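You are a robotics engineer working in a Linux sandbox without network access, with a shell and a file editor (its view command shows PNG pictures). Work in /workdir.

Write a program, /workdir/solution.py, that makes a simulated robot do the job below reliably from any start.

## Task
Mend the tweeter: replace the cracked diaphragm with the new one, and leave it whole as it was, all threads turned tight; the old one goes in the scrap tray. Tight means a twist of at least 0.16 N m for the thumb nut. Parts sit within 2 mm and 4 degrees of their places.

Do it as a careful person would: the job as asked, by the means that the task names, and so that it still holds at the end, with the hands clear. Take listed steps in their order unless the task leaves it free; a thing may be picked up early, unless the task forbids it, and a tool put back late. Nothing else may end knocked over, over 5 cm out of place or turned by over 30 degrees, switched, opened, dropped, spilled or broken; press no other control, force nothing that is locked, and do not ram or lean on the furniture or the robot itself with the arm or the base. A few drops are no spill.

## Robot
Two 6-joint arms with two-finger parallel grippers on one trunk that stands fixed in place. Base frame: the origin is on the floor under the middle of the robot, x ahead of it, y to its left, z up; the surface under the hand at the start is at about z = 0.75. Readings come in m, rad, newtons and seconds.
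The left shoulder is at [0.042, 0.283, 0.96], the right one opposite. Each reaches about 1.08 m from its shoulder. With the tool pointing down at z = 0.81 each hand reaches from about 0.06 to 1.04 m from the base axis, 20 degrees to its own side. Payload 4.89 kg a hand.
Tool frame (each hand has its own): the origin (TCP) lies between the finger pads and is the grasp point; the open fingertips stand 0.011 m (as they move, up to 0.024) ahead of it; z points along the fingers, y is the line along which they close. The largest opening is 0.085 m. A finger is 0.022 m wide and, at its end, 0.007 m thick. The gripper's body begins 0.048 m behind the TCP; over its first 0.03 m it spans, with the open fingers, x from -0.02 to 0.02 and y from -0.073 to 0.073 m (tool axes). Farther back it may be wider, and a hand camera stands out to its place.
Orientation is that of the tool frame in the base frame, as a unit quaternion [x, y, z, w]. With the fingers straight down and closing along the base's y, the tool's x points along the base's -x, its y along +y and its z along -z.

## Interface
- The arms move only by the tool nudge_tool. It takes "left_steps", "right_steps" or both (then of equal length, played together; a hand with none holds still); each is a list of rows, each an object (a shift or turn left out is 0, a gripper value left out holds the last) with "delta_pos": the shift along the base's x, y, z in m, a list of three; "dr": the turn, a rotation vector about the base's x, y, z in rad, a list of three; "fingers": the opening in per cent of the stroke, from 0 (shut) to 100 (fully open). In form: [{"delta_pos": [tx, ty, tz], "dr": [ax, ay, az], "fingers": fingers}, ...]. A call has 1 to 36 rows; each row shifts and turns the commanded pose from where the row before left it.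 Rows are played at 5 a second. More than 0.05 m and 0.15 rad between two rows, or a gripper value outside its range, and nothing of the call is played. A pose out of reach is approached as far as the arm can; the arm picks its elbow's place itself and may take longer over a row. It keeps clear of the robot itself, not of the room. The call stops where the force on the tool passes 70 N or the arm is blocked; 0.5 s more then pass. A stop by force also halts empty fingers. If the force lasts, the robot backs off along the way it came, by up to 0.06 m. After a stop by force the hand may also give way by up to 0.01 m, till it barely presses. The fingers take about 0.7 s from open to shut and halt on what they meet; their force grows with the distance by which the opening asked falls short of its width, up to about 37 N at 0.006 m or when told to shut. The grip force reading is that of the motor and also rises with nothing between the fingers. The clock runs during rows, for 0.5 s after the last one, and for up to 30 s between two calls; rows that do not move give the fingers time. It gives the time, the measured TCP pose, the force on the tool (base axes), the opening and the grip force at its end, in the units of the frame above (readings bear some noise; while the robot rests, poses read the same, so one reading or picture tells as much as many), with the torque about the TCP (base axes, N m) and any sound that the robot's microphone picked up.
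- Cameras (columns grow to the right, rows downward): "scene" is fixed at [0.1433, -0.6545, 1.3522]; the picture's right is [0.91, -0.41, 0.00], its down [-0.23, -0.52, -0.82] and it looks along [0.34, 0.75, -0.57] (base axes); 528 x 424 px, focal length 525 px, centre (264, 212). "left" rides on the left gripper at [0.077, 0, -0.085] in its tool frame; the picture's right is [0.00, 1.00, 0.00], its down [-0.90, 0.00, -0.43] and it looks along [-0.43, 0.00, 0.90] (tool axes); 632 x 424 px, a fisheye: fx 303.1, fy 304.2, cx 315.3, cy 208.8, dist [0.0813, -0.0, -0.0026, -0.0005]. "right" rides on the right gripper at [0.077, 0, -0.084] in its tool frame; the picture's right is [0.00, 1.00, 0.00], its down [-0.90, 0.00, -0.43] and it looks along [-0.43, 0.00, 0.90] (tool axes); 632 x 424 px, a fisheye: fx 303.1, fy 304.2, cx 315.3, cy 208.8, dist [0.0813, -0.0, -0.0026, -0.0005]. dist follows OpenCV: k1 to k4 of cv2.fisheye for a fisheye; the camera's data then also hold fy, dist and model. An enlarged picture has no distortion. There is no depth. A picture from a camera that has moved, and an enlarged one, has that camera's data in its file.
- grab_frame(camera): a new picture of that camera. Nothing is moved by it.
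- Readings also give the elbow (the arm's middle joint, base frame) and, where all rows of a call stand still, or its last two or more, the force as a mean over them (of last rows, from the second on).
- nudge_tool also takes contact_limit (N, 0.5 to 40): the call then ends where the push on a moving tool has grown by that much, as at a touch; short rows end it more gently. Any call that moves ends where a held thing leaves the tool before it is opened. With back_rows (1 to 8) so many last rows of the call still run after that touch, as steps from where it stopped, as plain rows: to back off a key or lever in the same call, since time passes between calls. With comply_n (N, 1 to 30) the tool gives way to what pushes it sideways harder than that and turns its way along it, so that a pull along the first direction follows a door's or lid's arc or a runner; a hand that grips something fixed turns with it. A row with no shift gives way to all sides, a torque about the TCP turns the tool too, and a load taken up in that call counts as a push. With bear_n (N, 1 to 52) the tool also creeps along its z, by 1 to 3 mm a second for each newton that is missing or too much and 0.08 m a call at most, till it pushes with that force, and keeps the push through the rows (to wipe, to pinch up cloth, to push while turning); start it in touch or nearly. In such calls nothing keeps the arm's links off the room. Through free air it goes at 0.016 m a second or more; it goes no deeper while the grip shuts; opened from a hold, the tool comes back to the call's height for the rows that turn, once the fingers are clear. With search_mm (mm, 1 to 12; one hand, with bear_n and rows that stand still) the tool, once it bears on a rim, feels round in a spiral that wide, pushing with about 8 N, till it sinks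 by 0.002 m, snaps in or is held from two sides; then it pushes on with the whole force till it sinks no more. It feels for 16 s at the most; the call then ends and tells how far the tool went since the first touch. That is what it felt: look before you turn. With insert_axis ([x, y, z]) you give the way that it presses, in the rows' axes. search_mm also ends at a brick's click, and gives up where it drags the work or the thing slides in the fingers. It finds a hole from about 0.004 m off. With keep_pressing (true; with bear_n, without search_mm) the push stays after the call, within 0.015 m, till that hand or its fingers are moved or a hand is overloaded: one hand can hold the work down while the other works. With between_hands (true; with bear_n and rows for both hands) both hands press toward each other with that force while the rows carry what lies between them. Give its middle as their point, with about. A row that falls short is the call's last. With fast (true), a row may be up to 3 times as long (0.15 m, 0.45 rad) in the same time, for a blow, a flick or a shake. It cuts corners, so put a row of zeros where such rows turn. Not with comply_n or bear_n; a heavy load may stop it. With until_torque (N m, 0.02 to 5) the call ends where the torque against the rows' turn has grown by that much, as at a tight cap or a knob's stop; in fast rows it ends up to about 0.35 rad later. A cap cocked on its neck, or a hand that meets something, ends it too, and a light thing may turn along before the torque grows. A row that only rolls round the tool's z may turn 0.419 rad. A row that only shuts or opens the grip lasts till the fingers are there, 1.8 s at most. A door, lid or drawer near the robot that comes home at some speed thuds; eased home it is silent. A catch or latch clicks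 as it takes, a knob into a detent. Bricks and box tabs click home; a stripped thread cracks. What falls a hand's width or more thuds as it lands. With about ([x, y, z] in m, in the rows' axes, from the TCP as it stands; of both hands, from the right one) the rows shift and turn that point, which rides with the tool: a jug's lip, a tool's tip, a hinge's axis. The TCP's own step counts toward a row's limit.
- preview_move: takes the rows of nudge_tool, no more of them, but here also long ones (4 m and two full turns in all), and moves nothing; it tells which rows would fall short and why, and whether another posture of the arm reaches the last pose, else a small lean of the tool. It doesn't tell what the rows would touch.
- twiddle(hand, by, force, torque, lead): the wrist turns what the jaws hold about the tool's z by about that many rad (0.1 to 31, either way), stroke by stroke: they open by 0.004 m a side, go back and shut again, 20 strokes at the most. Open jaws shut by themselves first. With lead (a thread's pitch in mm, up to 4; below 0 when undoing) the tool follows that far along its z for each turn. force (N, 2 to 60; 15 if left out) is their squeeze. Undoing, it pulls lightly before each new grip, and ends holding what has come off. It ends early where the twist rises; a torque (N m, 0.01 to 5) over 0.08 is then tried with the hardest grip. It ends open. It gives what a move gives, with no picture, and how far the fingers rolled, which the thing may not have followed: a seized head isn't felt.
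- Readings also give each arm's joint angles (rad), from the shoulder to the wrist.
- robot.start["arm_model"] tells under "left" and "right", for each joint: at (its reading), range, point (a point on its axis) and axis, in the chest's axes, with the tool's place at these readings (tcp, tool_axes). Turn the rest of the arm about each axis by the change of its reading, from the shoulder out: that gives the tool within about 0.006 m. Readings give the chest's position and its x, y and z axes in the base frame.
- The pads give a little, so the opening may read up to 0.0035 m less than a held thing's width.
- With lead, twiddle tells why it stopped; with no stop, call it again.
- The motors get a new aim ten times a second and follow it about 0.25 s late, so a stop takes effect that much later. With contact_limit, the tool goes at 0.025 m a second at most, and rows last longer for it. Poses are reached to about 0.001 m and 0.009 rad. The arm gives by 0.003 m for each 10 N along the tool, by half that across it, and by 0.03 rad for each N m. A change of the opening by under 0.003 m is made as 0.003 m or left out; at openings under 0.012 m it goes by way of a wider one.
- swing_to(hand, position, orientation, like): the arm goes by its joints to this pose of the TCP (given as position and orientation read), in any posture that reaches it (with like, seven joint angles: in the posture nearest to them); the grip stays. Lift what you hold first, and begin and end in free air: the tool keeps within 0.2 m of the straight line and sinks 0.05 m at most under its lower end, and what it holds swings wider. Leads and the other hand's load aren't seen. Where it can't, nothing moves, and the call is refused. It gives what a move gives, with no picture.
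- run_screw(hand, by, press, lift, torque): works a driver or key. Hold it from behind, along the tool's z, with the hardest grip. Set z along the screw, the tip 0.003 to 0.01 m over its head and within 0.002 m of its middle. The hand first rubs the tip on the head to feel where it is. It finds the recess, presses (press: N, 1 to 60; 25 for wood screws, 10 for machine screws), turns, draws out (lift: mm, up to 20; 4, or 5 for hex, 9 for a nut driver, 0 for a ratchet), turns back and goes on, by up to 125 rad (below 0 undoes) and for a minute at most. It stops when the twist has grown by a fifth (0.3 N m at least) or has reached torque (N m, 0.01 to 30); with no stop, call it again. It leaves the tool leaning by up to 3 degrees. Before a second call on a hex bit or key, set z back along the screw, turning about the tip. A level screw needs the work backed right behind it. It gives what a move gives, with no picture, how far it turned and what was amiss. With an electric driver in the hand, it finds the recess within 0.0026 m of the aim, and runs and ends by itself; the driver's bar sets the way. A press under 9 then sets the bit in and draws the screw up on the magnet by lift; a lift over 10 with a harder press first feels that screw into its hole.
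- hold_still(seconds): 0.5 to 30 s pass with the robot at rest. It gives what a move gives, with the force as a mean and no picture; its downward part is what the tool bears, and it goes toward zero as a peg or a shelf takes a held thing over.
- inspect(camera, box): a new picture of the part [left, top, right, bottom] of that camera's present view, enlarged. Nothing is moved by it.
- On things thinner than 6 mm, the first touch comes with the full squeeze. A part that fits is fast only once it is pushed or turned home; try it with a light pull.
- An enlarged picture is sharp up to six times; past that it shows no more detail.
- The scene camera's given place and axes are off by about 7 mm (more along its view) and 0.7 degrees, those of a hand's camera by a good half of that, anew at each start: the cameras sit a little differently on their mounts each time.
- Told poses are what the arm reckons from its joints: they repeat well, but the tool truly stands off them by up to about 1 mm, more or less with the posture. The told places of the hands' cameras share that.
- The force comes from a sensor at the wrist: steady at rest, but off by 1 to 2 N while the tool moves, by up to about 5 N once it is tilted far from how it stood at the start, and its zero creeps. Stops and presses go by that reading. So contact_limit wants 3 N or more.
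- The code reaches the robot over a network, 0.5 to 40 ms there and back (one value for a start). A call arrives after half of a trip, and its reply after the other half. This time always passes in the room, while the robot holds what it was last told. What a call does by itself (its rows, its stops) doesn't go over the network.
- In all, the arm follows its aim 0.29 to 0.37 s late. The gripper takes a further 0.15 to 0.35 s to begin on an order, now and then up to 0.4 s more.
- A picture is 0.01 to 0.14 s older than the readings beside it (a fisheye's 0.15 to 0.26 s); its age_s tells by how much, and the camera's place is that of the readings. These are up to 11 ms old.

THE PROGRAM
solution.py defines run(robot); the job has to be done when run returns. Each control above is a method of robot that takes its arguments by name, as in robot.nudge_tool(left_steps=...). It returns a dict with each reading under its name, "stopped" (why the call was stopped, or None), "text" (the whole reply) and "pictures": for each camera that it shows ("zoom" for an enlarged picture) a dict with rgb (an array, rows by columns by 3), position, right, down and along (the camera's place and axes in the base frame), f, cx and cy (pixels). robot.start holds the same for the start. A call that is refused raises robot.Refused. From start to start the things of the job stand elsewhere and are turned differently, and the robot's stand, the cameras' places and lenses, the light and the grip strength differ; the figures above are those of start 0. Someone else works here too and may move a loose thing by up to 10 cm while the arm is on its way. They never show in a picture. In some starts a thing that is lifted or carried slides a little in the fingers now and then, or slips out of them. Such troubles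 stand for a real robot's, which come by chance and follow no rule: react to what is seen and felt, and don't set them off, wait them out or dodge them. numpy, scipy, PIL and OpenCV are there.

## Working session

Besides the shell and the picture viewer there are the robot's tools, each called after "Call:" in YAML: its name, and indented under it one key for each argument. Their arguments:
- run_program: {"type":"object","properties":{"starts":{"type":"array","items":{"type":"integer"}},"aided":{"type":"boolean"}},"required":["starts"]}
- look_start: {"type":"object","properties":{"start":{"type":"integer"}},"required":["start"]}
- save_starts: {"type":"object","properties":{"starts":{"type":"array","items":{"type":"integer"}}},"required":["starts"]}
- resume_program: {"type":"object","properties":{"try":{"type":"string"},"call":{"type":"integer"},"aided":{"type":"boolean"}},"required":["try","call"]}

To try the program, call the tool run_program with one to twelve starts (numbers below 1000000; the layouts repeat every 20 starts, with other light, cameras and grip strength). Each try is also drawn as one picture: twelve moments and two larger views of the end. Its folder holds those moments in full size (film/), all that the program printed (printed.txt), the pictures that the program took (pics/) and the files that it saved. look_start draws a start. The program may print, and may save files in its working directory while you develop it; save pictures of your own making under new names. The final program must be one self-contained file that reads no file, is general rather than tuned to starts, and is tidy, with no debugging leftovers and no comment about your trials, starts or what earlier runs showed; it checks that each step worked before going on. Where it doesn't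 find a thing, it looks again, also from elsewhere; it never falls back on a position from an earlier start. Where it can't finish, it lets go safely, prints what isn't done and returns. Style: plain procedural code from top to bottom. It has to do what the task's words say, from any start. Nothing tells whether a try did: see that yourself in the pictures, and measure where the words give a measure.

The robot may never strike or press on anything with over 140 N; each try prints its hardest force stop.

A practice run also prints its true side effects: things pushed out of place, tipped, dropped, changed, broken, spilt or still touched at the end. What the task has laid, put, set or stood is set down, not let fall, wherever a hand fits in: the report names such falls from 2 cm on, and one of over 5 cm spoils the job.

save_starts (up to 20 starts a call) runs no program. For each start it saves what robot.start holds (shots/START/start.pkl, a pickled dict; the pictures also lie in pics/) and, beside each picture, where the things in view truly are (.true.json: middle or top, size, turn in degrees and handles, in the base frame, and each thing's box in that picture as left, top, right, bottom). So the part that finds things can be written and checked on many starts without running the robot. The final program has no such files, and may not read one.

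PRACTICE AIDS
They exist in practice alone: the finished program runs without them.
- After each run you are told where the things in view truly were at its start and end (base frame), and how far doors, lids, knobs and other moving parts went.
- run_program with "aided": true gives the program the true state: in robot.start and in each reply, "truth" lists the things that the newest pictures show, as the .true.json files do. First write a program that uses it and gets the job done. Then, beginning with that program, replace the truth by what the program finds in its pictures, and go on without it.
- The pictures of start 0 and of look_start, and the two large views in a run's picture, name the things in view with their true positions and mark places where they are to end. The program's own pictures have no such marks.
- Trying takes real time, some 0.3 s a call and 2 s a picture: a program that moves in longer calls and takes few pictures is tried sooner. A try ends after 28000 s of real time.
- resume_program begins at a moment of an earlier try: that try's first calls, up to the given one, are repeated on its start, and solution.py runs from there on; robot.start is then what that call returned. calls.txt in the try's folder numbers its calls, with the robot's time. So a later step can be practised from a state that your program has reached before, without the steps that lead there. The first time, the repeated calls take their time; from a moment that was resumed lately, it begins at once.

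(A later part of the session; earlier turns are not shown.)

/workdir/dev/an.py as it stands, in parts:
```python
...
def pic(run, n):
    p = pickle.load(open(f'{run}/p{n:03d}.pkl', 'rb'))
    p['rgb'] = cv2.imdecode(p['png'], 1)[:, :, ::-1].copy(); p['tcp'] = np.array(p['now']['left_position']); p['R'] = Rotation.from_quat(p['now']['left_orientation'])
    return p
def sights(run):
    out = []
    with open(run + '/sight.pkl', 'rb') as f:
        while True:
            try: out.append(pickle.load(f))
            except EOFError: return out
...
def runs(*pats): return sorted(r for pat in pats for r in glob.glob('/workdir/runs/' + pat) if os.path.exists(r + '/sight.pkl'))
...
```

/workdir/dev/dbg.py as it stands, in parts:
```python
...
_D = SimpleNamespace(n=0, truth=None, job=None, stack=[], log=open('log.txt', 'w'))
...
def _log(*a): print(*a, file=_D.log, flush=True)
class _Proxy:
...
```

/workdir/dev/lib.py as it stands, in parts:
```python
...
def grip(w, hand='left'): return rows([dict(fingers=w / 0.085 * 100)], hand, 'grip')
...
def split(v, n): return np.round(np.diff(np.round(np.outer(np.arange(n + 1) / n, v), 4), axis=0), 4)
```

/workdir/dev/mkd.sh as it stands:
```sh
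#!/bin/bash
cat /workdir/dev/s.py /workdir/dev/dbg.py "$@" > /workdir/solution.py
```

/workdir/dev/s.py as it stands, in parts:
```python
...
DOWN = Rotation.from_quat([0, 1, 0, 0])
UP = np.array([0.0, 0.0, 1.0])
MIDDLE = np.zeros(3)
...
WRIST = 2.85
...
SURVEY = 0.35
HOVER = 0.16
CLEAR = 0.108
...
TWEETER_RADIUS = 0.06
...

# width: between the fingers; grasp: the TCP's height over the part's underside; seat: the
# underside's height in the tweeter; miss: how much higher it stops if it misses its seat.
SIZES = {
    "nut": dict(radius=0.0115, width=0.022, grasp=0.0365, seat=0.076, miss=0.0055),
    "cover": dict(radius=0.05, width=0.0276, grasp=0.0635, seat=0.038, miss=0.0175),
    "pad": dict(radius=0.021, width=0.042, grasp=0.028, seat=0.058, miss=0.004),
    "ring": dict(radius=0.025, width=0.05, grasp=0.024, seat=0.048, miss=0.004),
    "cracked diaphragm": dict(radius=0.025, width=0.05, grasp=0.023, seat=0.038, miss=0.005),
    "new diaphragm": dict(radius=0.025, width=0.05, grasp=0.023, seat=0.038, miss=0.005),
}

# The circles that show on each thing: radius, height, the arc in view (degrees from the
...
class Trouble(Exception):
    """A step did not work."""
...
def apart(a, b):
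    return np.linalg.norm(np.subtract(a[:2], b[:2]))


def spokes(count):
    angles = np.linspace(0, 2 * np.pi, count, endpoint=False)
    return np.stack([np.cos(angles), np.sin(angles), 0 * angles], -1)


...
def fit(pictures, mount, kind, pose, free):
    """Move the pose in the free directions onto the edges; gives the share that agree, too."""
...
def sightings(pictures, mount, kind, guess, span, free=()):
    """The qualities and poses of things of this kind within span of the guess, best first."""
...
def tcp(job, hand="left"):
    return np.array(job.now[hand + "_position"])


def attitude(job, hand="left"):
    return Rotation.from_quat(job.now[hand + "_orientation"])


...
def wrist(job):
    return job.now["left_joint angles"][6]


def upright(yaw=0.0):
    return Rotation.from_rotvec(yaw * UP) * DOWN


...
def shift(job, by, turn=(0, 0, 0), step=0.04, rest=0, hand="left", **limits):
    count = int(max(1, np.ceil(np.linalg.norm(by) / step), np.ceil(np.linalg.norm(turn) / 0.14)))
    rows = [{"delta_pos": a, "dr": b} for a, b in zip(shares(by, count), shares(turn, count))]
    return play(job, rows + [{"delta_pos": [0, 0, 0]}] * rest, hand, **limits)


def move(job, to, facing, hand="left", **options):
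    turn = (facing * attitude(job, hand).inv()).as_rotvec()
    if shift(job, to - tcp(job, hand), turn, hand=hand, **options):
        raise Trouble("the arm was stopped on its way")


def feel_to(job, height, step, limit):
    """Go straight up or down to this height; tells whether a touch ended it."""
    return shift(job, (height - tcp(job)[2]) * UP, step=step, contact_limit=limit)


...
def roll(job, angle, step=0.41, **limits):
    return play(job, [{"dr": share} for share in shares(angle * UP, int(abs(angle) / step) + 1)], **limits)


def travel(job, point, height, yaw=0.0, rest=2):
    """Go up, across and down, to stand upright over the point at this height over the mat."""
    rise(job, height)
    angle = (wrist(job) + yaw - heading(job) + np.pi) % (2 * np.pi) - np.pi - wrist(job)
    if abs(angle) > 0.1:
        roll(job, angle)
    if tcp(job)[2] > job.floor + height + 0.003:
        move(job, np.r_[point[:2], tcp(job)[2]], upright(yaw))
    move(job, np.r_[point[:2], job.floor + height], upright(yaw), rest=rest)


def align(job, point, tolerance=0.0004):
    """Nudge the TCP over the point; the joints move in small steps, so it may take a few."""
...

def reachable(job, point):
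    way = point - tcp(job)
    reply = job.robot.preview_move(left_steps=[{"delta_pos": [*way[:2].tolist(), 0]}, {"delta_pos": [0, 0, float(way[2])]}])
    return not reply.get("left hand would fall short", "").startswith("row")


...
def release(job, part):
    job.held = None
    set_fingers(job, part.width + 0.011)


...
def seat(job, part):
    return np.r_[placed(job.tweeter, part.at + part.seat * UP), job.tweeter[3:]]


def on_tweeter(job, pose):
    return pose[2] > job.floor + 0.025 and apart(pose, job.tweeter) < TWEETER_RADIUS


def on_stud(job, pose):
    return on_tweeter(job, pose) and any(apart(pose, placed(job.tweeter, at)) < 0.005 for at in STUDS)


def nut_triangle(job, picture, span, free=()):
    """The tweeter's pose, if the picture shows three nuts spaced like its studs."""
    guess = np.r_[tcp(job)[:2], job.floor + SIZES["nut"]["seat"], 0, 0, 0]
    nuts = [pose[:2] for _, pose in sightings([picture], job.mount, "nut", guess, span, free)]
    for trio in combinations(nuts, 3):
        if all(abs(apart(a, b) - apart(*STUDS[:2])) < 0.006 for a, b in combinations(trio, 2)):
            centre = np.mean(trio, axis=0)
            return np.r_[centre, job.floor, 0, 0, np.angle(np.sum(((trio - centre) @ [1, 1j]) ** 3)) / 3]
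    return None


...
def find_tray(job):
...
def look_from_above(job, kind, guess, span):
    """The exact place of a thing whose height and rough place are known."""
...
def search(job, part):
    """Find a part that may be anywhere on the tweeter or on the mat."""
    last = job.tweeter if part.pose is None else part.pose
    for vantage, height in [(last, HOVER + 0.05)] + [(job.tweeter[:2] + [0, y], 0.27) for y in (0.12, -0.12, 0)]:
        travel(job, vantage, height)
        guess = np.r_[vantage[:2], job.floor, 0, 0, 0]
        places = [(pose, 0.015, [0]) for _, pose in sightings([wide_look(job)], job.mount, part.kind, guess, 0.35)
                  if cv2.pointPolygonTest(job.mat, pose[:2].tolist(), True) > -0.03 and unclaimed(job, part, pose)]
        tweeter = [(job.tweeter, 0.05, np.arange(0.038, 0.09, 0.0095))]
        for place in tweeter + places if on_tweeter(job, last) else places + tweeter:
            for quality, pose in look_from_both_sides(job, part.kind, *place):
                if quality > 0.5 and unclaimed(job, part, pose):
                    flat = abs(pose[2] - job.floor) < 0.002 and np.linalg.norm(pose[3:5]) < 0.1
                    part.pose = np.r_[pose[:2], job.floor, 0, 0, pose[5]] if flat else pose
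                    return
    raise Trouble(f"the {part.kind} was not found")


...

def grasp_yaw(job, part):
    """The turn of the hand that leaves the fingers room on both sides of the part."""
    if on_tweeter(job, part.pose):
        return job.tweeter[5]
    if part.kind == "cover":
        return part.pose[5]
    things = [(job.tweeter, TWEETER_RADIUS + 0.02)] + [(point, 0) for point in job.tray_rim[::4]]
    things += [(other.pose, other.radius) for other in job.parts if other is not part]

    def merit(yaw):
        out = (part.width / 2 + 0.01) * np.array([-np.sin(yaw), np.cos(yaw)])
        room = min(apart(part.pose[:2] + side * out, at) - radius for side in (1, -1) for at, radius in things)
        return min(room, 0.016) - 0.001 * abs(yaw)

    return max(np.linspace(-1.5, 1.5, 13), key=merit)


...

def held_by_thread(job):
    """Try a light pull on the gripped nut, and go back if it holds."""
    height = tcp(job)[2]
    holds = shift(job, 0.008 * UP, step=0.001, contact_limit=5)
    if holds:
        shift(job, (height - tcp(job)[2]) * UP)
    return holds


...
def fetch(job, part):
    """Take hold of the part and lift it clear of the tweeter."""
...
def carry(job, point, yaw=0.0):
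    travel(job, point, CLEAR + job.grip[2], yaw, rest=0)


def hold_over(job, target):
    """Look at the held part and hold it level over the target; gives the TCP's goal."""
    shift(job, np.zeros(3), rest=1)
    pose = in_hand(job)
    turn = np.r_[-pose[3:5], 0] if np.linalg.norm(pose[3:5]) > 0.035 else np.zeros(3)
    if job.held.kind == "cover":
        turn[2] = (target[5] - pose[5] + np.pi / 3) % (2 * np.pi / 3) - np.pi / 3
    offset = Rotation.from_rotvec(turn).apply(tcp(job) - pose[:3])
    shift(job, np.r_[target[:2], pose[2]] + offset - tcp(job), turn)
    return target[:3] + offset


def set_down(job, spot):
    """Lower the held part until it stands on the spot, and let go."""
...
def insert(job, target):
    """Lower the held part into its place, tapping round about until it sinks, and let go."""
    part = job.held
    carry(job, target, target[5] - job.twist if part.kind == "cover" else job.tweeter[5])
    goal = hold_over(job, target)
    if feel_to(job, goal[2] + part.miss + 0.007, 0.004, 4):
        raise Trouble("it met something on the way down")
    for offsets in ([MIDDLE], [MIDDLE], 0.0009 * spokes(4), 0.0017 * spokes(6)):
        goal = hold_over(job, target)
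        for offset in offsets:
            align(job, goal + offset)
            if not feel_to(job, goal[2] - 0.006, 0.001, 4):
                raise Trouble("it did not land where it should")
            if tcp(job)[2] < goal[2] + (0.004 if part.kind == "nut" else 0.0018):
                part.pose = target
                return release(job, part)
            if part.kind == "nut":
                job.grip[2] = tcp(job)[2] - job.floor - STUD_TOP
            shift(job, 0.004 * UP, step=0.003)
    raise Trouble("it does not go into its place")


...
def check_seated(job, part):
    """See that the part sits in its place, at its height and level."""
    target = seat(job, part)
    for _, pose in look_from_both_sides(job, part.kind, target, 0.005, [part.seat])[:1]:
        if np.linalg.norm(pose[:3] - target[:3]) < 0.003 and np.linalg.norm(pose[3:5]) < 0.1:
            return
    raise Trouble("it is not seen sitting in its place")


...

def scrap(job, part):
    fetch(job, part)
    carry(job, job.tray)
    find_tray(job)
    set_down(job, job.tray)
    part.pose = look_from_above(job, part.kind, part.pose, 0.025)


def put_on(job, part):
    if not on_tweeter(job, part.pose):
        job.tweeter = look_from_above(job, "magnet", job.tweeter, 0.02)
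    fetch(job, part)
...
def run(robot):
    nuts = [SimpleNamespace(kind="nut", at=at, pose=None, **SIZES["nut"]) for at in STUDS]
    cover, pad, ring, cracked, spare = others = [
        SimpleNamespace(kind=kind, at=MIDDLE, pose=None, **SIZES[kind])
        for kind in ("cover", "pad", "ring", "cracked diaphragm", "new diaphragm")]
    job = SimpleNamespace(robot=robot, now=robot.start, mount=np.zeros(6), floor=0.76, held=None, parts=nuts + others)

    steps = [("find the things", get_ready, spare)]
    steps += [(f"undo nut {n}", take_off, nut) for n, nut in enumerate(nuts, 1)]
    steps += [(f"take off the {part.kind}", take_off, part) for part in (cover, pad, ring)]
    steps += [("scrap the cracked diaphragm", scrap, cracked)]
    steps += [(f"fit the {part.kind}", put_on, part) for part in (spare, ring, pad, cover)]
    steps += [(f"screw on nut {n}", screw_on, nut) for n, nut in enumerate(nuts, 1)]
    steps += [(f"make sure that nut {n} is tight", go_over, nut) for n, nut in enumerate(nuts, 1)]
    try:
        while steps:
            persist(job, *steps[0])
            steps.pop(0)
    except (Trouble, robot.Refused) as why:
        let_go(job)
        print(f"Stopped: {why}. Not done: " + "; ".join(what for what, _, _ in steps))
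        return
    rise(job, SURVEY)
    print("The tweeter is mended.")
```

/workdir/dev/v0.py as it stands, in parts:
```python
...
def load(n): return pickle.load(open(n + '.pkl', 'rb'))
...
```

```bash
cd /workdir; python3 - <<'EOF'
import sys; sys.path.insert(0,'/workdir/dev')
from an import *
for r,ns in (('020_start42',(17,19,22,29)),('020_start44',(21,22,23))):
    for n in ns:
        p=pic('/workdir/runs/'+r,n)
        print(r,n,[(t['centre'],t['tilt'],t['yaw']) for t in p['truth'] if t['name']=='thumb nut'])
EOF
grep -B6 -A12 "^TROUBLE.*slipped" runs/013_start5/log.txt | cut -c1-220 | head -30; grep -n -A3 -B1 "STOP.*left the tool" runs/020_start4[24]/log.txt | grep STOP | cut -c150-420
```

```text
020_start42 17 [([0.375, -0.017, 0.77], 0, -132.0), ([0.373, 0.112, 0.846], 0, -90.0), ([0.373, 0.048, 0.846], 0, -90.0)]
020_start42 19 [([0.375, -0.017, 0.77], 0, -132.0), ([0.351, -0.067, 0.77], 0, -117.0), ([0.373, 0.048, 0.846], 0, -90.0)]
020_start42 22 [([0.375, -0.018, 0.77], 0, -131.0), ([0.351, -0.003, 0.771], 90, -4.0), ([0.373, 0.048, 0.846], 0, -90.0)]
020_start42 29 [([0.375, -0.018, 0.77], 0, -131.0), ([0.35, -0.003, 0.771], 90, -1.0), ([0.427, -0.01, 0.77], 180, -138.0)]
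020_start44 21 [([0.421, 0.069, 0.77], 0, 30.0), ([0.423, 0.212, 0.846], 0, -90.0), ([0.424, 0.148, 0.846], 0, -90.0)]
020_start44 22 [([0.421, 0.069, 0.77], 0, 30.0), ([0.423, 0.212, 0.846], 0, -90.0), ([0.424, 0.148, 0.846], 0, -90.0)]
020_start44 23 [([0.421, 0.069, 0.77], 0, 30.0), ([0.377, 0.089, 0.77], 0, -148.0), ([0.424, 0.147, 0.846], 0, -90.0)]
  reach_for/align        t=540.5 d=[0.1 0.4 0. ] w=[0. 0. 0.]   -> p=[0.4015 0.2797 0.8237] q6=0.031 F=[0.1, -1.1, -1.0] Tz=0.0 gap=0.0388 g=0.1  
  reach_for/align        t=541.2 d=[-0.5  0.   0. ] w=[0. 0. 0.]   -> p=[0.4008 0.2804 0.8236] q6=0.03 F=[0.1, -0.9, -1.0] Tz=0.0 gap=0.0388 g=0.0  
  reach_for/align        t=542.0 d=[ 0.  -0.4  0. ] w=[0. 0. 0.]   -> p=[0.4006 0.279  0.8238] q6=0.033 F=[-0.1, -1.0, -0.5] Tz=0.0 gap=0.0388 g=0.1  
  reach_for/align        t=542.8 d=[0.1 0.4 0. ] w=[0. 0. 0.]   -> p=[0.4007 0.2803 0.8238] q6=0.028 F=[-0.4, -1.3, -0.6] Tz=0.0 gap=0.0388 g=0.1  
  fetch/squeeze          t=544.2 d=[0. 0. 0.] w=[0 0 0] [23.6]  -> p=[0.4005 0.2802 0.8238] q6=0.028 F=[-0.4, -0.8, -0.3] Tz=-0.01 gap=0.028 g=24.8  
  insert/carry           t=546.0 d=[  0.    0.  107.4] w=[0. 0. 0.]   -> p=[0.4003 0.2799 0.931 ] q6=0.033 F=[-0.1, -1.5, -0.8] Tz=0.0 gap=0.0212 g=0.1 STOP stopped in row 5 (left hand): the held thing left the tool; the
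TROUBLE in put_on/insert/carry it slipped out of the fingers
  recover                t=546.7 d=[0. 0. 0.] w=[0 0 0] [27.2]  -> p=[0.4005 0.2799 0.9308] q6=0.033 F=[-0.7, -0.9, -0.8] Tz=-0.01 gap=0.0276 g=0.2  
== put_on ['cover'] t 546.7
  find_magnet/look_from_above t=548.1 d=[  -7.  -150.6    0. ] w=[ 0.     0.    -0.016]   -> p=[0.3933 0.129  0.931 ] q6=0.408 F=[-0.6, -0.8, -1.1] Tz=-0.01 gap=0.0276 g=0.0  
  find_magnet/look_from_above t=549.3 d=[  0.2   0.3 -11.3] w=[-0.002  0.002  0.004]   -> p=[0.3934 0.1292 0.9201] q6=0.415 F=[-0.2, -0.7, 0.1] Tz=0.01 gap=0.0276 g=0.0  
   pic 49 inspect
   see magnet pic 49 0.25s  | q=0.72 [0.3931 0.1293 0.7597] [0.  0.  0.8] col=[27.24  0.19] err=[ 1.1  0.3 -0.3] yaw=0.0 tilt=0
  fetch/look_from_above  t=551.4 d=[  7.3 150.5  -0.4] w=[ 0.002  0.    -0.006]   -> p=[0.4009 0.2802 0.9196] q6=0.014 F=[-0.2, -1.3, -0.3] Tz=0.0 gap=0.0276 g=0.1  
   pic 50 inspect
   see cover pic 50 0.05s  | q=0.83 [0.4002 0.2815 0.7597] [0.  0.  0.6] col=[17.36  0.18] err=[ 1.2  0.5 -0.3] yaw=0.0 tilt=0
  fetch/reach_for        t=552.6 d=[0. 0. 0.] w=[0 0 0] [38.6]  -> p=[0.4008 0.2798 0.9196] q6=0.014 F=[0.0, -1.1, -0.3] Tz=0.0 gap=0.0384 g=0.1  
  fetch/reach_for        t=553.4 d=[-0.6  1.7  0.1] w=[0.    0.    0.014]   -> p=[0.4    0.2818 0.9195] q6=0.021 F=[0.0, -0.8, -0.7] Tz=-0.01 gap=0.0384 g=0.2  
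  fetch/reach_for        t=558.0 d=[  0.    0.  -96.3] w=[0. 0. 0.]  [5] -> p=[0.4003 0.2818 0.8233] q6=0.021 F=[-0.3, -0.5, 0.2] Tz=0.01 gap=0.0384 g=0.1  
.7, -0.5] Tz=0.0 gap=0.0183 g=0.0 STOP stopped in row 4 (left hand): the held thing left the tool; the commanded pose is now the measured one 
 -0.2] Tz=0.0 gap=0.0176 g=0.1 STOP stopped in row 5 (left hand): the held thing left the tool; the commanded pose is now the measured one 
```

```bash
cd /workdir; cat > dev/moves.py <<'EOF'
import sys; sys.path.insert(0,'/workdir/dev')
from an import *
names=('new diaphragm','spacer ring','damping pad','tweeter cover','scrap tray','tweeter magnet','cracked diaphragm')
for run in runs(*sys.argv[1:]):
    last={}
    for f in sorted(glob.glob(run+'/p[0-9]*.pkl')):
        p=pickle.load(open(f,'rb')); n=int(f[-7:-4])
        for t in p['truth'] or []:
            if t['name'] in names and 'centre' in t:
                c=np.array(t['centre']); k=t['name']
                if k in last and abs(c[2]-last[k][0][2])<0.012 and np.linalg.norm(c-last[k][0])>0.01 and t['foot_top_z'][0]<0.766:
                    print(run.split('/')[-1],k,last[k][0].tolist(),'->',c.tolist(),'d %.3f'%np.linalg.norm(c-last[k][0]),'between',last[k][1:],(n,p['now']['t'],'/'.join(p['stack'][-3:]),np.round(p['now']['left_position'],2).tolist()))
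                last[k]=(c,n,p['now']['t'],'/'.join(p['stack'][-3:]),np.round(p['now']['left_position'],2).tolist())
EOF
python3 dev/moves.py '01[3-9]*'
```

```text
013_start42 spacer ring [0.364, 0.344, 0.767] -> [0.456, 0.339, 0.767] d 0.092 between (38, 475.1, 'put_on/fetch/look_from_above', [0.36, 0.34, 0.92]) (39, 495.7, 'put_on/find_magnet/look_from_above', [0.39, 0.08, 0.92])
019_start29 new diaphragm [0.387, 0.002, 0.768] -> [0.402, 0.038, 0.768] d 0.039 between (35, 483.8, 'fetch/reach_for/look_from_above', [0.39, 0.0, 0.92]) (36, 501.2, 'search', [0.39, 0.0, 0.97])
019_start30 new diaphragm [0.387, 0.002, 0.768] -> [0.405, 0.026, 0.768] d 0.030 between (40, 476.3, 'fetch/reach_for/look_from_above', [0.39, 0.0, 0.92]) (41, 493.4, 'search', [0.39, 0.0, 0.97])
019_start31 damping pad [0.412, 0.38, 0.766] -> [0.354, 0.405, 0.766] d 0.063 between (48, 546.8, 'fetch/reach_for/look_from_above', [0.41, 0.38, 0.92]) (49, 568.5, 'search', [0.41, 0.38, 0.97])
019_start33 tweeter cover [0.34, 0.28, 0.784] -> [0.289, 0.294, 0.784] d 0.053 between (46, 543.7, 'fetch/reach_for/look_from_above', [0.41, 0.22, 0.92]) (47, 559.4, 'insert/hold_over/in_hand', [0.34, 0.13, 0.89])
019_start34 spacer ring [0.342, 0.401, 0.767] -> [0.289, 0.417, 0.767] d 0.055 between (42, 502.8, 'fetch/reach_for/look_from_above', [0.34, 0.4, 0.92]) (43, 522.9, 'search', [0.34, 0.4, 0.97])
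019_start40 tweeter cover [0.441, 0.18, 0.784] -> [0.456, 0.258, 0.784] d 0.079 between (47, 543.7, 'fetch/reach_for/look_from_above', [0.37, 0.26, 0.92]) (48, 557.9, 'insert/hold_over/in_hand', [0.44, 0.03, 0.89])
```

```bash
cd /workdir; cat > dev/t21.py <<'EOF'
import sys; sys.path.insert(0,'/workdir/dev')
from an import *
import s
from collections import defaultdict
R=defaultdict(list)
for run in runs('016*','019*'):
    for g in sights(run):
        if 'check_seated' not in g['stack']: continue
        ps=[pic(run,n) for n in g['ns']]
        lv=s.sightings(ps,g['mount'],g['kind'],g['guess'],g['span'],[s.Z])
        fr=g['out']
        if not lv or not fr: print(run,g['kind'],'none',len(lv),len(fr)); continue
        q,p=lv[0]; q2,p2=fr[0]
        q3,p3=s.fit(ps,g['mount'],g['kind'],p,[s.X,s.Y,s.Z,s.ROLL,s.PITCH]) if g['kind']!='nut' else (q,p)
        R[g['kind']].append([q,(p[2]-g['guess'][2])*1e3,s.apart(p,g['guess'])*1e3,q2,(p2[2]-g['guess'][2])*1e3,np.degrees(np.linalg.norm(p2[3:5])),q3,np.degrees(np.linalg.norm(p3[3:5]))])
for k,v in R.items():
    v=np.array(v); print(k,len(v)); print('  min',v.min(0)); print('  med',np.median(v,0)); print('  max',v.max(0))
EOF
python3 dev/t21.py
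```

```text
new diaphragm 17
  min [ 0.61 -0.2   0.03  0.74 -0.58  0.88  0.72  0.83]
  med [0.72 0.82 0.29 0.87 0.24 2.37 0.83 2.17]
  max [0.97 1.93 0.79 1.   1.38 3.32 0.96 3.49]
ring 16
  min [ 0.62 -1.19  0.12  0.68 -0.91  0.27  0.67  0.21]
  med [ 0.76 -0.36  0.54  0.78 -0.25  2.11  0.78  2.11]
  max [0.83 0.3  1.05 0.83 0.53 3.64 0.82 3.68]
seated pad 18
  min [ 0.57 -1.7   0.38  0.6  -0.39  0.07  0.58  0.17]
  med [0.74 0.38 1.03 0.75 0.51 1.76 0.74 1.48]
  max [ 0.86  1.17  2.33  0.88  1.12 10.7   0.85  6.42]
cover 16
  min [ 0.51 -0.4   0.2   0.56 -0.44  0.07  0.58  0.03]
  med [ 0.65 -0.03  0.53  0.69  0.01  0.57  0.68  0.52]
  max [0.72 0.57 0.99 0.74 0.64 1.12 0.73 1.53]
nut 48
  min [ 0.6  -1.44  0.04  0.64 -1.39  0.    0.6   0.  ]
  med [ 0.91 -0.18  0.66  0.9  -0.2   0.    0.91  0.  ]
  max [0.98 0.97 2.41 0.96 0.96 0.   0.98 0.  ]
```

```bash
cd /workdir; cat > dev/taps.py <<'EOF'
import re,sys,glob,numpy as np
from collections import defaultdict
R=defaultdict(list)
for f in sorted(x for p in sys.argv[1:] for x in glob.glob(f'/workdir/runs/{p}/log.txt')):
    L=open(f).read().split('\n'); z=None
    for i,l in enumerate(L):
        if l.startswith('=='): kind=l.split("'")[1]
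        m=re.search(r'-> p=\[\s*(\S+)\s+(\S+)\s+([\d.]+)',l)
        d=re.search(r'd=\[\s*(\S+)\s+(\S+)\s+([-\d.]+)',l)
        if m and '/insert ' in l and '[4]' in l and 'STOP' in l:
            goal=z+float(d[3])/1e3+0.006
            R[kind,'ok' if 'release' in L[i+1] or 'pic' in L[i+1] else 'miss'].append(round((float(m[3])-goal)*1e3,1))
        if m: z=float(m[3])
for k in sorted(R): print(k,sorted(R[k]))
EOF
python3 dev/taps.py '015*' '016*' '019*'
```

```text
('cover', 'miss') [11.9, 12.6, 15.1, 15.6]
('cover', 'ok') [-0.2, -0.2, -0.1, 0.2, 0.2, 0.3, 0.3, 0.4, 0.4, 0.4, 0.5, 0.5, 0.6, 0.7, 0.8, 1.2]
('new diaphragm', 'miss') [2.5, 2.6, 2.7, 2.8, 3.4, 3.7, 8.2, 9.8, 10.4, 13.1, 13.7, 13.7]
('new diaphragm', 'ok') [-3.5, -2.0, -1.9, -0.3, -0.3, 0.0, 0.1, 0.1, 0.2, 0.2, 0.2, 0.3, 0.3, 0.3, 0.4, 0.4, 0.4, 0.4, 0.5, 0.7]
('nut', 'ok') [-0.7, -0.6, -0.6, -0.6, -0.5, -0.5, -0.5, -0.4, -0.4, -0.4, -0.4, -0.4, -0.4, -0.4, -0.4, -0.4, -0.4, -0.3, -0.3, -0.3, -0.3, -0.3, -0.3, -0.3, -0.3, -0.2, -0.2, -0.2, -0.2, -0.2, -0.1, -0.1, -0.1, -0.1, -0.1, -0.1, -0.1, 0.0, 0.0, 0.0, 0.0, -0.0, 0.0, 0.0, 0.0, 0.1, 0.1, 0.2]
('pad', 'miss') [2.6, 3.0]
('pad', 'ok') [-4.8, -4.7, -4.5, -4.4, -4.3, -3.6, -3.3, -3.3, -3.2, -3.2, -3.2, -3.0, -2.9, -2.9, -2.9, -2.9, -2.8, -1.8, -1.6, -1.4, -1.1, -1.1, -1.1, -1.0, -0.9, -0.8, -0.7, -0.7, -0.6, -0.5, -0.5, -0.5, -0.3, -0.3, -0.3]
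('ring', 'miss') [1.3, 1.9, 3.1, 3.6, 4.2, 4.2, 4.4]
('ring', 'ok') [-2.9, -2.2, -0.5, -0.4, -0.4, -0.4, -0.3, -0.3, -0.3, -0.3, -0.3, -0.2, -0.2, -0.2, -0.1, -0.0, 0.0, 0.1, 0.1]
```

```bash
cd /workdir; python3 dev/taps.py '016*' '019*'; grep -h "see pad" -B1 runs/019*/log.txt | grep -A1 "pic" | grep "see pad" | grep -o "\[ *[-0-9. ]*\] col.*tilt=[0-9]*" | sed 's/col=[^]]*]//' | awk 'NR%3==0' | head -24; f(){ cut -c1-230 | sed 's/STOP stopped in row/STOP/; s/(left hand).*//'; }; awk '/^== put_on \[.cover/,/^== screw_on/' runs/019_start29/log.txt | grep "see\|insert\|squeeze" | grep -v align | f
```

```text
('cover', 'miss') [11.9, 12.6, 15.1, 15.6]
('cover', 'ok') [-0.2, -0.2, -0.1, 0.2, 0.2, 0.3, 0.3, 0.4, 0.4, 0.4, 0.5, 0.5, 0.6, 0.7, 0.8, 1.2]
('new diaphragm', 'miss') [2.5, 2.6, 2.7, 2.8, 3.4, 3.7, 8.2, 9.8, 10.4, 13.1, 13.7, 13.7]
('new diaphragm', 'ok') [-0.3, -0.3, 0.0, 0.1, 0.1, 0.2, 0.2, 0.2, 0.3, 0.3, 0.3, 0.4, 0.4, 0.4, 0.4, 0.5, 0.7]
('nut', 'ok') [-0.7, -0.6, -0.6, -0.6, -0.5, -0.5, -0.5, -0.4, -0.4, -0.4, -0.4, -0.4, -0.4, -0.4, -0.4, -0.4, -0.4, -0.3, -0.3, -0.3, -0.3, -0.3, -0.3, -0.3, -0.3, -0.2, -0.2, -0.2, -0.2, -0.2, -0.1, -0.1, -0.1, -0.1, -0.1, -0.1, -0.1, 0.0, 0.0, 0.0, 0.0, -0.0, 0.0, 0.0, 0.0, 0.1, 0.1, 0.2]
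('pad', 'ok') [-1.8, -1.6, -1.4, -1.1, -1.1, -1.1, -1.0, -0.9, -0.8, -0.7, -0.7, -0.6, -0.5, -0.5, -0.5, -0.3, -0.3, -0.3]
('ring', 'miss') [1.9, 3.1, 3.6, 4.2, 4.2, 4.4]
('ring', 'ok') [-0.5, -0.4, -0.4, -0.4, -0.3, -0.3, -0.3, -0.3, -0.2, -0.2, -0.2, -0.1, -0.0, 0.0, 0.1, 0.1]
[ 0.  -0.5  0.3]  err=[ 1.4 -0.5 -1.3] yaw=0.0 tilt=1
[0. 0. 0.]  err=[ 0.7  0.  -0.1] yaw=0.0 tilt=0
[-0.   1.1  0.2]  err=[-0.1  0.5 -0.4] yaw=0.0 tilt=0
[-0.   0.1  0.6]  err=[ 0.2 -0.1 -0.7] yaw=1.0 tilt=0
[0. 0. 0.]  err=[ 0.  -0.3 -0.1] yaw=1.0 tilt=0
[ 0.  -0.8  0. ]  err=[ 1.1 -0.1 -0.9] yaw=2.0 tilt=0
[ 0.   0.  -0.1]  err=[ 0.2 -0.1 -0.4] yaw=1.0 tilt=0
[ 0.   0.7 -0.3]  err=[ 1.2 -0.1 -0.7] yaw=0.0 tilt=0
[ 0.  -0.   0.1]  err=[ 0.4 -0.2 -0.2] yaw=0.0 tilt=0
[ 0.   0.  -0.1]  err=[-0.   0.7 -0.3] yaw=1.0 tilt=0
[0. 0. 0.]  err=[221.3 206.4 -58.3] yaw=1.0 tilt=0 | q=0.47 [0.5027 0.1405 0.7597] [0. 0. 0.] col=[42.94  0.12] err=[159.7 -40.5 -58.3] yaw=1.0 tilt=0 | q=0.45 [ 0.5773 -0.1286  0.7597] [0. 0. 0.] col=[37.14  0.1 ] err=[ 234.3 -309.6  -58.3] yaw=1.0 tilt=0
[-0.   0.6  0. ]  err=[ 1.4  0.2 -1.1] yaw=-1.0 tilt=0
[-0.   0.2  0.5]  err=[ 1.1 -0.  -0.9] yaw=0.0 tilt=1
[ 0.  -0.1  0.5]  err=[-0.1 -0.  -1.2] yaw=1.0 tilt=1
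[ 0.  0. -0.]  err=[ 0.2  0.1 -0.2] yaw=1.0 tilt=0
[0. 0. 0.]  err=[241.4  61.9 -58.2] yaw=2.0 tilt=0 | q=0.48 [ 0.6114 -0.0121  0.7598] [0. 0. 0.] col=[32.92  0.14] err=[ 169.4 -242.1  -58.2] yaw=2.0 tilt=0 | q=0.46 [0.6779 0.268  0.7598] [0. 0. 0.] col=[25.44  0.13] err=[235.9  38.  -58.2] yaw=2.0 tilt=0
[-0.  -0.1 -0.1]  err=[ 0.3 -0.  -1.6] yaw=0.0 tilt=0
[-0.   0.6  0.2]  err=[ 0.3 -0.2 -0.9] yaw=0.0 tilt=0
   see magnet pic 57 0.36s  | q=0.79 [0.3432 0.1297 0.7599] [0.  0.  0.4] col=[51.65  0.13] err=[ 0.2 -0.3 -0.1] yaw=0.0 tilt=0
   see cover pic 58 0.12s  | q=0.88 [0.301  0.274  0.7599] [0.  0.  0.2] col=[148.41   0.02] err=[-0.  -0.  -0.1] yaw=0.0 tilt=0
  fetch/squeeze          t=631.2 d=[0. 0. 0.] w=[0 0 0] [23.6]  -> p=[0.3012 0.2741 0.8231] q6=0.049 F=[1.7, 0.5, 0.8] Tz=0.02 gap=0.0281 g=21.7  
  insert/carry           t=632.9 d=[  0.   0. 108.] w=[0. 0. 0.]   -> p=[0.3006 0.2739 0.9312] q6=0.051 F=[1.4, 0.7, -1.0] Tz=0.01 gap=0.0281 g=21.5  
  insert/carry           t=634.4 d=[  42.6 -144.2   -0.1] w=[ 0.    -0.002  0.004]   -> p=[0.3434 0.1294 0.9308] q6=0.463 F=[1.5, 0.9, -1.1] Tz=-0.01 gap=0.0281 g=21.7  
  insert/hold_over       t=635.5 d=[0. 0. 0.] w=[0. 0. 0.]   -> p=[0.3435 0.1296 0.9309] q6=0.461 F=[1.3, 0.9, -1.1] Tz=-0.01 gap=0.0281 g=21.6  
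   see cover pic 59 0.04s  | q=0.70 [0.3424 0.1296 0.868 ] [-0.   0.6  0.1] col=[166.59   0.06] err=[ 0.4 -0.4 -0. ] yaw=0.0 tilt=0
  insert/hold_over       t=636.5 d=[0.8 0.2 0. ] w=[0.    0.    0.004]   -> p=[0.3445 0.1303 0.9308] q6=0.468 F=[0.6, 1.0, -0.7] Tz=0.01 gap=0.0281 g=21.5  
  put_on/insert          t=639.6 d=[  0.    0.  -45.5] w=[0. 0. 0.]  [4] -> p=[0.3448 0.1303 0.8854] q6=0.468 F=[1.2, 1.3, -0.4] Tz=0.02 gap=0.0281 g=21.9  
  insert/hold_over       t=640.7 d=[0. 0. 0.] w=[0. 0. 0.]   -> p=[0.3448 0.1303 0.8855] q6=0.468 F=[1.2, 1.3, -0.4] Tz=0.02 gap=0.0281 g=22.0  
   see cover pic 60 0.17s  | q=0.68 [0.3438 0.1303 0.8221] [ 0.  -0.2  0.5] col=[111.3    0.05] err=[-0.2  0.3  0.1] yaw=1.0 tilt=0
  insert/hold_over       t=641.8 d=[-0.7 -0.6  0. ] w=[ 0.     0.    -0.002]   -> p=[0.3436 0.1294 0.8859] q6=0.469 F=[1.6, 1.4, -1.0] Tz=0.03 gap=0.0281 g=21.1  
  put_on/insert          t=650.9 d=[  0.    0.  -30.5] w=[0. 0. 0.]  [4] -> p=[0.3445 0.1294 0.8769] q6=0.469 F=[1.2, 0.6, -0.8] Tz=-0.01 gap=0.0281 g=21.7 STOP 12 
  put_on/insert          t=652.0 d=[0. 0. 4.] w=[0. 0. 0.]   -> p=[0.3443 0.1293 0.881 ] q6=0.469 F=[1.2, 0.7, -0.5] Tz=0.0 gap=0.0281 g=21.6  
  insert/hold_over       t=653.1 d=[0. 0. 0.] w=[0. 0. 0.]   -> p=[0.3444 0.1292 0.881 ] q6=0.469 F=[1.2, 0.6, -0.2] Tz=0.0 gap=0.0281 g=21.0  
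   see cover pic 61 0.24s  | q=0.69 [0.3429 0.1294 0.8179] [-0.   0.4  1.3] col=[58.42  0.04] err=[-0.1  0.4  0.9] yaw=1.0 tilt=1
  insert/hold_over       t=654.3 d=[0.2 0.3 0. ] w=[ 0.     0.    -0.016]   -> p=[0.3445 0.1302 0.8806] q6=0.45 F=[0.9, 1.1, -0.7] Tz=0.0 gap=0.0281 g=21.8  
  put_on/insert          t=659.7 d=[  0.    0.  -26.2] w=[0. 0. 0.]  [4] -> p=[0.344  0.1292 0.8729] q6=0.452 F=[0.5, 1.1, -0.6] Tz=0.0 gap=0.0281 g=21.9 STOP 11 
  put_on/insert          t=660.8 d=[0. 0. 4.] w=[0. 0. 0.]   -> p=[0.344  0.1294 0.8773] q6=0.452 F=[-1.6, 0.0, -2.2] Tz=0.05 gap=0.0281 g=21.8  
  insert/hold_over       t=661.9 d=[0. 0. 0.] w=[0. 0. 0.]   -> p=[0.3441 0.1292 0.8774] q6=0.452 F=[-2.3, 1.4, -2.1] Tz=0.02 gap=0.0281 g=21.9  
   see cover pic 62 0.30s  | q=0.60 [0.3459 0.1294 0.814 ] [-0.  -3.8  0.4] col=[85.72  0.01] err=[0.9 0.4 5. ] yaw=0.0 tilt=5
  insert/hold_over       t=663.3 d=[1.4 0.3 0. ] w=[ 0.     0.066 -0.001]   -> p=[0.3459 0.1301 0.8776] q6=0.431 F=[0.6, 1.0, -0.7] Tz=0.03 gap=0.0281 g=21.4  
  put_on/insert          t=667.4 d=[  0.   0. -22.] w=[0. 0. 0.]  [4] -> p=[0.3463 0.1295 0.8764] q6=0.431 F=[0.1, 0.1, -0.4] Tz=0.03 gap=0.0281 g=21.7 STOP 4 
  put_on/insert          t=668.5 d=[0. 0. 4.] w=[0. 0. 0.]   -> p=[0.3466 0.1297 0.8806] q6=0.431 F=[1.0, 0.8, -0.8] Tz=-0.01 gap=0.0281 g=21.6  
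  put_on/insert          t=677.3 d=[  0.    0.  -25.2] w=[0. 0. 0.]  [4] -> p=[0.3455 0.1305 0.8611] q6=0.429 F=[1.4, 0.2, 1.9] Tz=0.02 gap=0.0281 g=21.7 STOP 24 
  insert/release         t=678.6 d=[0. 0. 0.] w=[0 0 0] [38.6]  -> p=[0.3455 0.1305 0.8611] q6=0.429 F=[1.2, 0.7, 1.5] Tz=0.02 gap=0.0385 g=0.1  
   see cover pic 63 0.10s  | q=0.68 [0.3439 0.1307 0.7977] [ 0.6 -0.9  1.4] col=[83.07  0.02] err=[ 0.9  0.7 -0.3] yaw=0.0 tilt=0
```

```bash
cd /workdir; python3 - <<'EOF'
s=open('dev/s.py').read()
def rep(a,b,n=1):
    global s
    assert s.count(a)==n,(a,s.count(a))
    s=s.replace(a,b)

rep('''# width: between the fingers; grasp: the TCP's height over the part's underside; seat: the
# underside's height in the tweeter; miss: how much higher it stops if it misses its seat.
SIZES = {
    "nut": dict(radius=0.0115, width=0.022, grasp=0.0365, seat=0.076, miss=0.0055),
    "cover": dict(radius=0.05, width=0.0276, grasp=0.0635, seat=0.038, miss=0.0175),
    "pad": dict(radius=0.021, width=0.042, grasp=0.028, seat=0.058, miss=0.004),
    "ring": dict(radius=0.025, width=0.05, grasp=0.024, seat=0.048, miss=0.004),
    "cracked diaphragm": dict(radius=0.025, width=0.05, grasp=0.023, seat=0.038, miss=0.005),
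    "new diaphragm": dict(radius=0.025, width=0.05, grasp=0.023, seat=0.038, miss=0.005),
}''','''# width: between the fingers; grasp: the TCP's height over the part's underside; seat: the
# underside's height in the tweeter; miss: how much higher it stops if it misses its seat;
# slack: how much higher it may seem to stop and still be home.
SIZES = {
    "nut": dict(radius=0.0115, width=0.022, grasp=0.0365, seat=0.076, miss=0.0055, slack=0.004),
    "cover": dict(radius=0.05, width=0.0276, grasp=0.0635, seat=0.038, miss=0.0175, slack=0.0025),
    "pad": dict(radius=0.021, width=0.042, grasp=0.028, seat=0.058, miss=0.004, slack=0.0008),
    "ring": dict(radius=0.025, width=0.05, grasp=0.024, seat=0.048, miss=0.004, slack=0.0011),
    "cracked diaphragm": dict(radius=0.025, width=0.05, grasp=0.023, seat=0.038, miss=0.005, slack=0.0016),
    "new diaphragm": dict(radius=0.025, width=0.05, grasp=0.023, seat=0.038, miss=0.005, slack=0.0016),
}''')
rep('''def upright(yaw=0.0):
    return Rotation.from_rotvec(yaw * UP) * DOWN
''','''def upright(yaw=0.0, lean=0.0):
    """The hand pointing down, turned by yaw; a lean takes the wrist away from the camera's side."""
    return Rotation.from_euler("yz", [lean, yaw]) * DOWN
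''')
rep('def travel(job, point, height, yaw=0.0, rest=2):','def travel(job, point, height, yaw=0.0, lean=0.0, rest=2):')
rep('to stand upright over the point','to stand over the point')
rep('''        move(job, np.r_[point[:2], tcp(job)[2]], upright(yaw))
    move(job, np.r_[point[:2], job.floor + height], upright(yaw), rest=rest)''','''        move(job, np.r_[point[:2], tcp(job)[2]], upright(yaw, lean))
    move(job, np.r_[point[:2], job.floor + height], upright(yaw, lean), rest=rest)''')
rep('''def reachable(job, point):
    way = point - tcp(job)
    reply = job.robot.preview_move(left_steps=[{"delta_pos": [*way[:2].tolist(), 0]}, {"delta_pos": [0, 0, float(way[2])]}])
    return not reply.get("left hand would fall short", "").startswith("row")
''','''def reachable(job, point, facing=DOWN):
    x, y, z = (point - tcp(job)).tolist()
    turn = (facing * attitude(job).inv()).as_rotvec().tolist()
    reply = job.robot.preview_move(left_steps=[{"delta_pos": [x, y, 0], "dr": turn}, {"delta_pos": [0, 0, z]}])
    return not reply.get("left hand would fall short", "").startswith("row")
''')
rep('''                    flat = abs(pose[2] - job.floor) < 0.002 and np.linalg.norm(pose[3:5]) < 0.1
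                    part.pose = np.r_[pose[:2], job.floor, 0, 0, pose[5]] if flat else pose
''','''                    flat = abs(pose[2] - job.floor) < 0.002
                    part.pose = np.r_[pose[:2], job.floor, 0, 0, pose[5]] if flat else pose
''')
a=s.index('def grasp_yaw('); b=s.index('def held_by_thread(')
s=s[:a]+'''def finger_places(part, yaw):
    out = (part.width / 2 + 0.01) * np.array([-np.sin(yaw), np.cos(yaw)])
    return [part.pose[:2] + out, part.pose[:2] - out]


def grasp_yaw(job, part):
    """The turn of the hand that leaves the fingers room on both sides of the part."""
    if part.kind == "cover":
        return part.pose[5]
    if on_tweeter(job, part.pose) and (part.kind != "nut" or on_stud(job, part.pose)):
        return job.tweeter[5]
    things = [(point, 0) for point in job.snags + list(job.tray_rim[::4])]
    things += [(other.pose, other.radius) for other in job.parts
               if other is not part and abs(other.pose[2] - part.pose[2]) < 0.015]
    if not on_tweeter(job, part.pose):
        things.append((job.tweeter, TWEETER_RADIUS + 0.02))

    def merit(yaw):
        room = min(apart(finger, at) - radius for finger in finger_places(part, yaw) for at, radius in things)
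        return min(room, 0.016) - 0.001 * abs(yaw)

    return max(np.linspace(-1.5, 1.5, 13), key=merit)


def plan_grasp(job, part):
    """The TCP's place, the hand's turn and its lean. Close to the trunk the hand has to lean."""
    yaw = grasp_yaw(job, part)
    for lean in (0.0, 0.15, 0.28, 0.4):
        point = part.pose[:3] + part.grasp * UP + np.sin(lean) * np.array([0.022 * np.cos(yaw), 0.022 * np.sin(yaw), 0.008])
        if reachable(job, point - [0.003, 0, 0.003], upright(yaw, lean)):
            return point, yaw, lean
    raise Trouble("it lies out of reach")


def reach_for(job, part):
    """Look at the part once more and bring the open fingers down round it."""
    part.pose = look_from_above(job, part.kind, part.pose, 0.012)
    point, yaw, job.lean = plan_grasp(job, part)
    release(job, part)
    travel(job, point, HOVER, yaw, job.lean, rest=0)
    threaded = part.kind == "nut" and on_stud(job, part.pose)
    if threaded:
        roll(job, -WRIST - wrist(job))
    if feel_to(job, point[2], 0.005, 5):
        job.snags += finger_places(part, yaw)
        raise Trouble("the fingers met something on the way down")
    align(job, point, 0.0004 if on_tweeter(job, part.pose) else 0.0007)
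    return threaded


'''+s[b:]
rep('travel(job, point, CLEAR + job.grip[2], yaw, rest=0)','travel(job, point, CLEAR + job.grip[2], yaw, job.lean, rest=0)')
rep('''def hold_over(job, target):
    """Look at the held part and hold it level over the target; gives the TCP's goal."""''','''def hold_over(job, target, level=True):
    """Look at the held part and hold it over the target; gives the TCP's goal."""''')
rep('turn = np.r_[-pose[3:5], 0] if np.linalg.norm(pose[3:5]) > 0.035 else np.zeros(3)','turn = np.r_[-pose[3:5], 0] if level and np.linalg.norm(pose[3:5]) > 0.035 else np.zeros(3)')
rep('''    for offsets in ([MIDDLE], [MIDDLE], 0.0009 * spokes(4), 0.0017 * spokes(6)):
        goal = hold_over(job, target)
''','''    for offsets in ([MIDDLE], [MIDDLE], 0.0009 * spokes(4), 0.0017 * spokes(6)):
        # Between the studs the hand has no room to lean; there the seat levels the part.
        goal = hold_over(job, target, level=part.kind in ("nut", "cover"))
''')
rep('goal[2] + (0.004 if part.kind == "nut" else 0.0018)','goal[2] + part.slack')
rep('''        if np.linalg.norm(pose[:3] - target[:3]) < 0.003 and np.linalg.norm(pose[3:5]) < 0.1:
            return
''','''        level = part.kind == "pad" or np.linalg.norm(pose[3:5]) < 0.085
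        if level and apart(pose, target) < 0.0035 and abs(pose[2] - target[2]) < 0.0025:
            return
''')
rep('''def scrap(job, part):
    fetch(job, part)
    carry(job, job.tray)
    find_tray(job)
    set_down(job, job.tray)
    part.pose = look_from_above(job, part.kind, part.pose, 0.025)
''','''def scrap(job, part):
    if not in_tray(job, part.pose):
        fetch(job, part)
        carry(job, job.tray)
        find_tray(job)
        set_down(job, job.tray)
    part.pose = look_from_above(job, part.kind, part.pose, 0.025)
    find_tray(job)
    if not in_tray(job, part.pose):
        raise Trouble("it is not seen lying in the tray")
''')
rep('''def nut_triangle(''','''def in_tray(job, pose):
    return cv2.pointPolygonTest(cv2.convexHull(job.tray_rim), pose[:2].tolist(), True) > 0.02


def nut_triangle(''')
rep('''    job = SimpleNamespace(robot=robot, now=robot.start, mount=np.zeros(6), floor=0.76, held=None, parts=nuts + others)
''','''    job = SimpleNamespace(robot=robot, now=robot.start, mount=np.zeros(6), floor=0.76,
                          parts=nuts + others, held=None, snags=[])
''')
rep('''    try:
        while steps:''','''    steps += [("make sure that the cracked diaphragm is in the tray", scrap, cracked)]
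    try:
        while steps:''')
open('dev/s.py','w').write(s)
EOF
cat > dev/x2.py <<'EOF'

def run(robot):
    robot = _Proxy(robot)
    job = SimpleNamespace(robot=robot.r, now=robot.start, mount=np.zeros(6), floor=0.76, held=None)
    _D.job = job
    for hand in ("left", "right"):
        shift(job, max(0.0, job.floor + SURVEY - tcp(job, hand)[2]) * UP, hand=hand)
    move(job, np.array([0.42, -0.48, job.floor + SURVEY]), DOWN, hand="right")
    travel(job, np.array([0.36, 0.3]), HOVER)
    for y in (0.0, 0.1, 0.2, 0.27, 0.34, 0.41, 0.48, 0.53):
        row = []
        for x in (0.225, 0.25, 0.275, 0.3):
            out = ''
            for yaw in (0.0, 1.0, -1.0):
                ok = [l for l in (0.0, 0.15, 0.28, 0.4, 0.55) if reachable(job, np.array([x + 0.022 * np.sin(l) - 0.003, y, 0.781]), upright(yaw, l))][:1] if yaw == 0 or not out.startswith('0.0 ') else ['']
                out += f'{ok[0] if ok else "X"} '
            row.append(f'{out:16s}')
        _log('GRID', y, *row)
EOF
bash dev/mkd.sh dev/x2.py
```

```text
(no output)
```

Call:
run_program:
  starts: [35]
  aided: true

```text
start 35: the program ran to its end; ended at 11 s after 355 calls; force stops 0; side effects: none; picture: runs/021_start35/film.png
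truly, at the start (base frame, m): new diaphragm middle [0.387, 0.052, 0.768], turned -90.0 degrees; tweeter cover middle [0.342, 0.18, 0.822], turned -90.0 degrees; thumb nut middle [0.379, 0.18, 0.846], turned -90.0 degrees; thumb nut middle [0.324, 0.212, 0.846], turned -90.0 degrees; thumb nut middle [0.324, 0.148, 0.846], turned -90.0 degrees; scrap tray top [0.327, -0.065, 0.764], turned -90.0 degrees; heavy stapler lever middle [0.787, 0.385, 0.954], turned to -0.0 degrees (shut 0.0, open 32.0); tweeter leaflet middle [0.55, 0.09, 0.881], turned -90.0 degrees; paper roll middle [0.525, 0.355, 0.778], turned 180.0 degrees; adding machine six key middle [0.733, -0.079, 0.793], slid to -0.0 (shut 0.0, open 0.003); adding machine minus key middle [0.733, -0.107, 0.793], slid to -0.0 (shut 0.0, open 0.003); adding machine five key middle [0.733, -0.051, 0.793], slid to -0.0 (shut 0.0, open 0.003); staple strip middle [0.53, 0.44, 0.755], turned -90.0 degrees; adding machine four key middle [0.733, -0.023, 0.793], slid to -0.0 (shut 0.0, open 0.003); adding machine nine key middle [0.761, -0.079, 0.799], slid to -0.0 (shut 0.0, open 0.003); adding machine clear key middle [0.761, -0.107, 0.799], slid to -0.0 (shut 0.0, open 0.003)
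truly, at the end (base frame, m): new diaphragm middle [0.387, 0.052, 0.768], turned -90.0 degrees; tweeter cover middle [0.342, 0.18, 0.822], turned -90.0 degrees; thumb nut middle [0.379, 0.18, 0.846], turned -90.0 degrees; thumb nut middle [0.324, 0.212, 0.846], turned -90.0 degrees; thumb nut middle [0.324, 0.148, 0.846], turned -90.0 degrees; scrap tray top [0.327, -0.065, 0.764], turned -90.0 degrees; tweeter magnet middle [0.342, 0.18, 0.804], turned -90.0 degrees; repair work board middle [0.342, 0.18, 0.758], turned -90.0 degrees; paper roll middle [0.525, 0.355, 0.778], turned 180.0 degrees; staple strip middle [0.53, 0.44, 0.755], turned -90.0 degrees; tweeter leaflet middle [0.55, 0.09, 0.881], turned -90.0 degrees; pencil middle [0.59, 0.525, 0.753], turned -90.0 degrees; pencil middle [0.59, 0.549, 0.753], turned -90.0 degrees; wad of receipts middle [0.38, -0.62, 0.754], turned -76.0 degrees; pencil middle [0.59, 0.573, 0.753], turned -90.0 degrees; scrap tray middle [0.327, -0.065, 0.772], turned -90.0 degrees
truly, parts that move: heavy stapler lever turns from 0 (shut) to 32 (open) degrees: -0 at the start, -0 to -0 on the way, -0 at the end; adding machine six key slides from 0 (shut) to 3 (open) mm: -0 at the start, -0 to -0 on the way, -0 at the end; adding machine minus key slides from 0 (shut) to 3 (open) mm: -0 at the start, -0 to -0 on the way, -0 at the end; adding machine five key slides from 0 (shut) to 3 (open) mm: -0 at the start, -0 to -0 on the way, -0 at the end; adding machine four key slides from 0 (shut) to 3 (open) mm: -0 at the start, -0 to -0 on the way, -0 at the end; adding machine nine key slides from 0 (shut) to 3 (open) mm: -0 at the start, -0 to -0 on the way, -0 at the end; adding machine clear key slides from 0 (shut) to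 3 (open) mm: -0 at the start, -0 to -0 on the way, -0 at the end; adding machine eight key slides from 0 (shut) to 3 (open) mm: -0 at the start, -0 to -0 on the way, -0 at the end
```

```bash
cd /workdir; grep GRID runs/021_start35/log.txt
```

```text
GRID 0.0 0.0              0.0              0.0              0.0             
GRID 0.1 0.0              0.0              0.0              0.0             
GRID 0.2 0.0              0.0              0.0              0.0             
GRID 0.27 0.28 X 0.28      0.15 0.55 0.15   0.15 0.28 0.15   0.0             
GRID 0.34 0.4 X 0.4        0.28 0.55 0.4    0.28 0.4 0.28    0.15 0.28 0.15  
GRID 0.41 0.4 X X          0.4 0.55 0.55    0.28 0.4 0.4     0.15 0.28 0.28  
GRID 0.48 0.4 0.55 X       0.28 0.4 X       0.28 0.28 0.55   0.15 0.15 0.28  
GRID 0.53 0.4 0.28 X       0.28 0.28 X      0.15 0.15 0.55   0.15 0.15 0.15  
```

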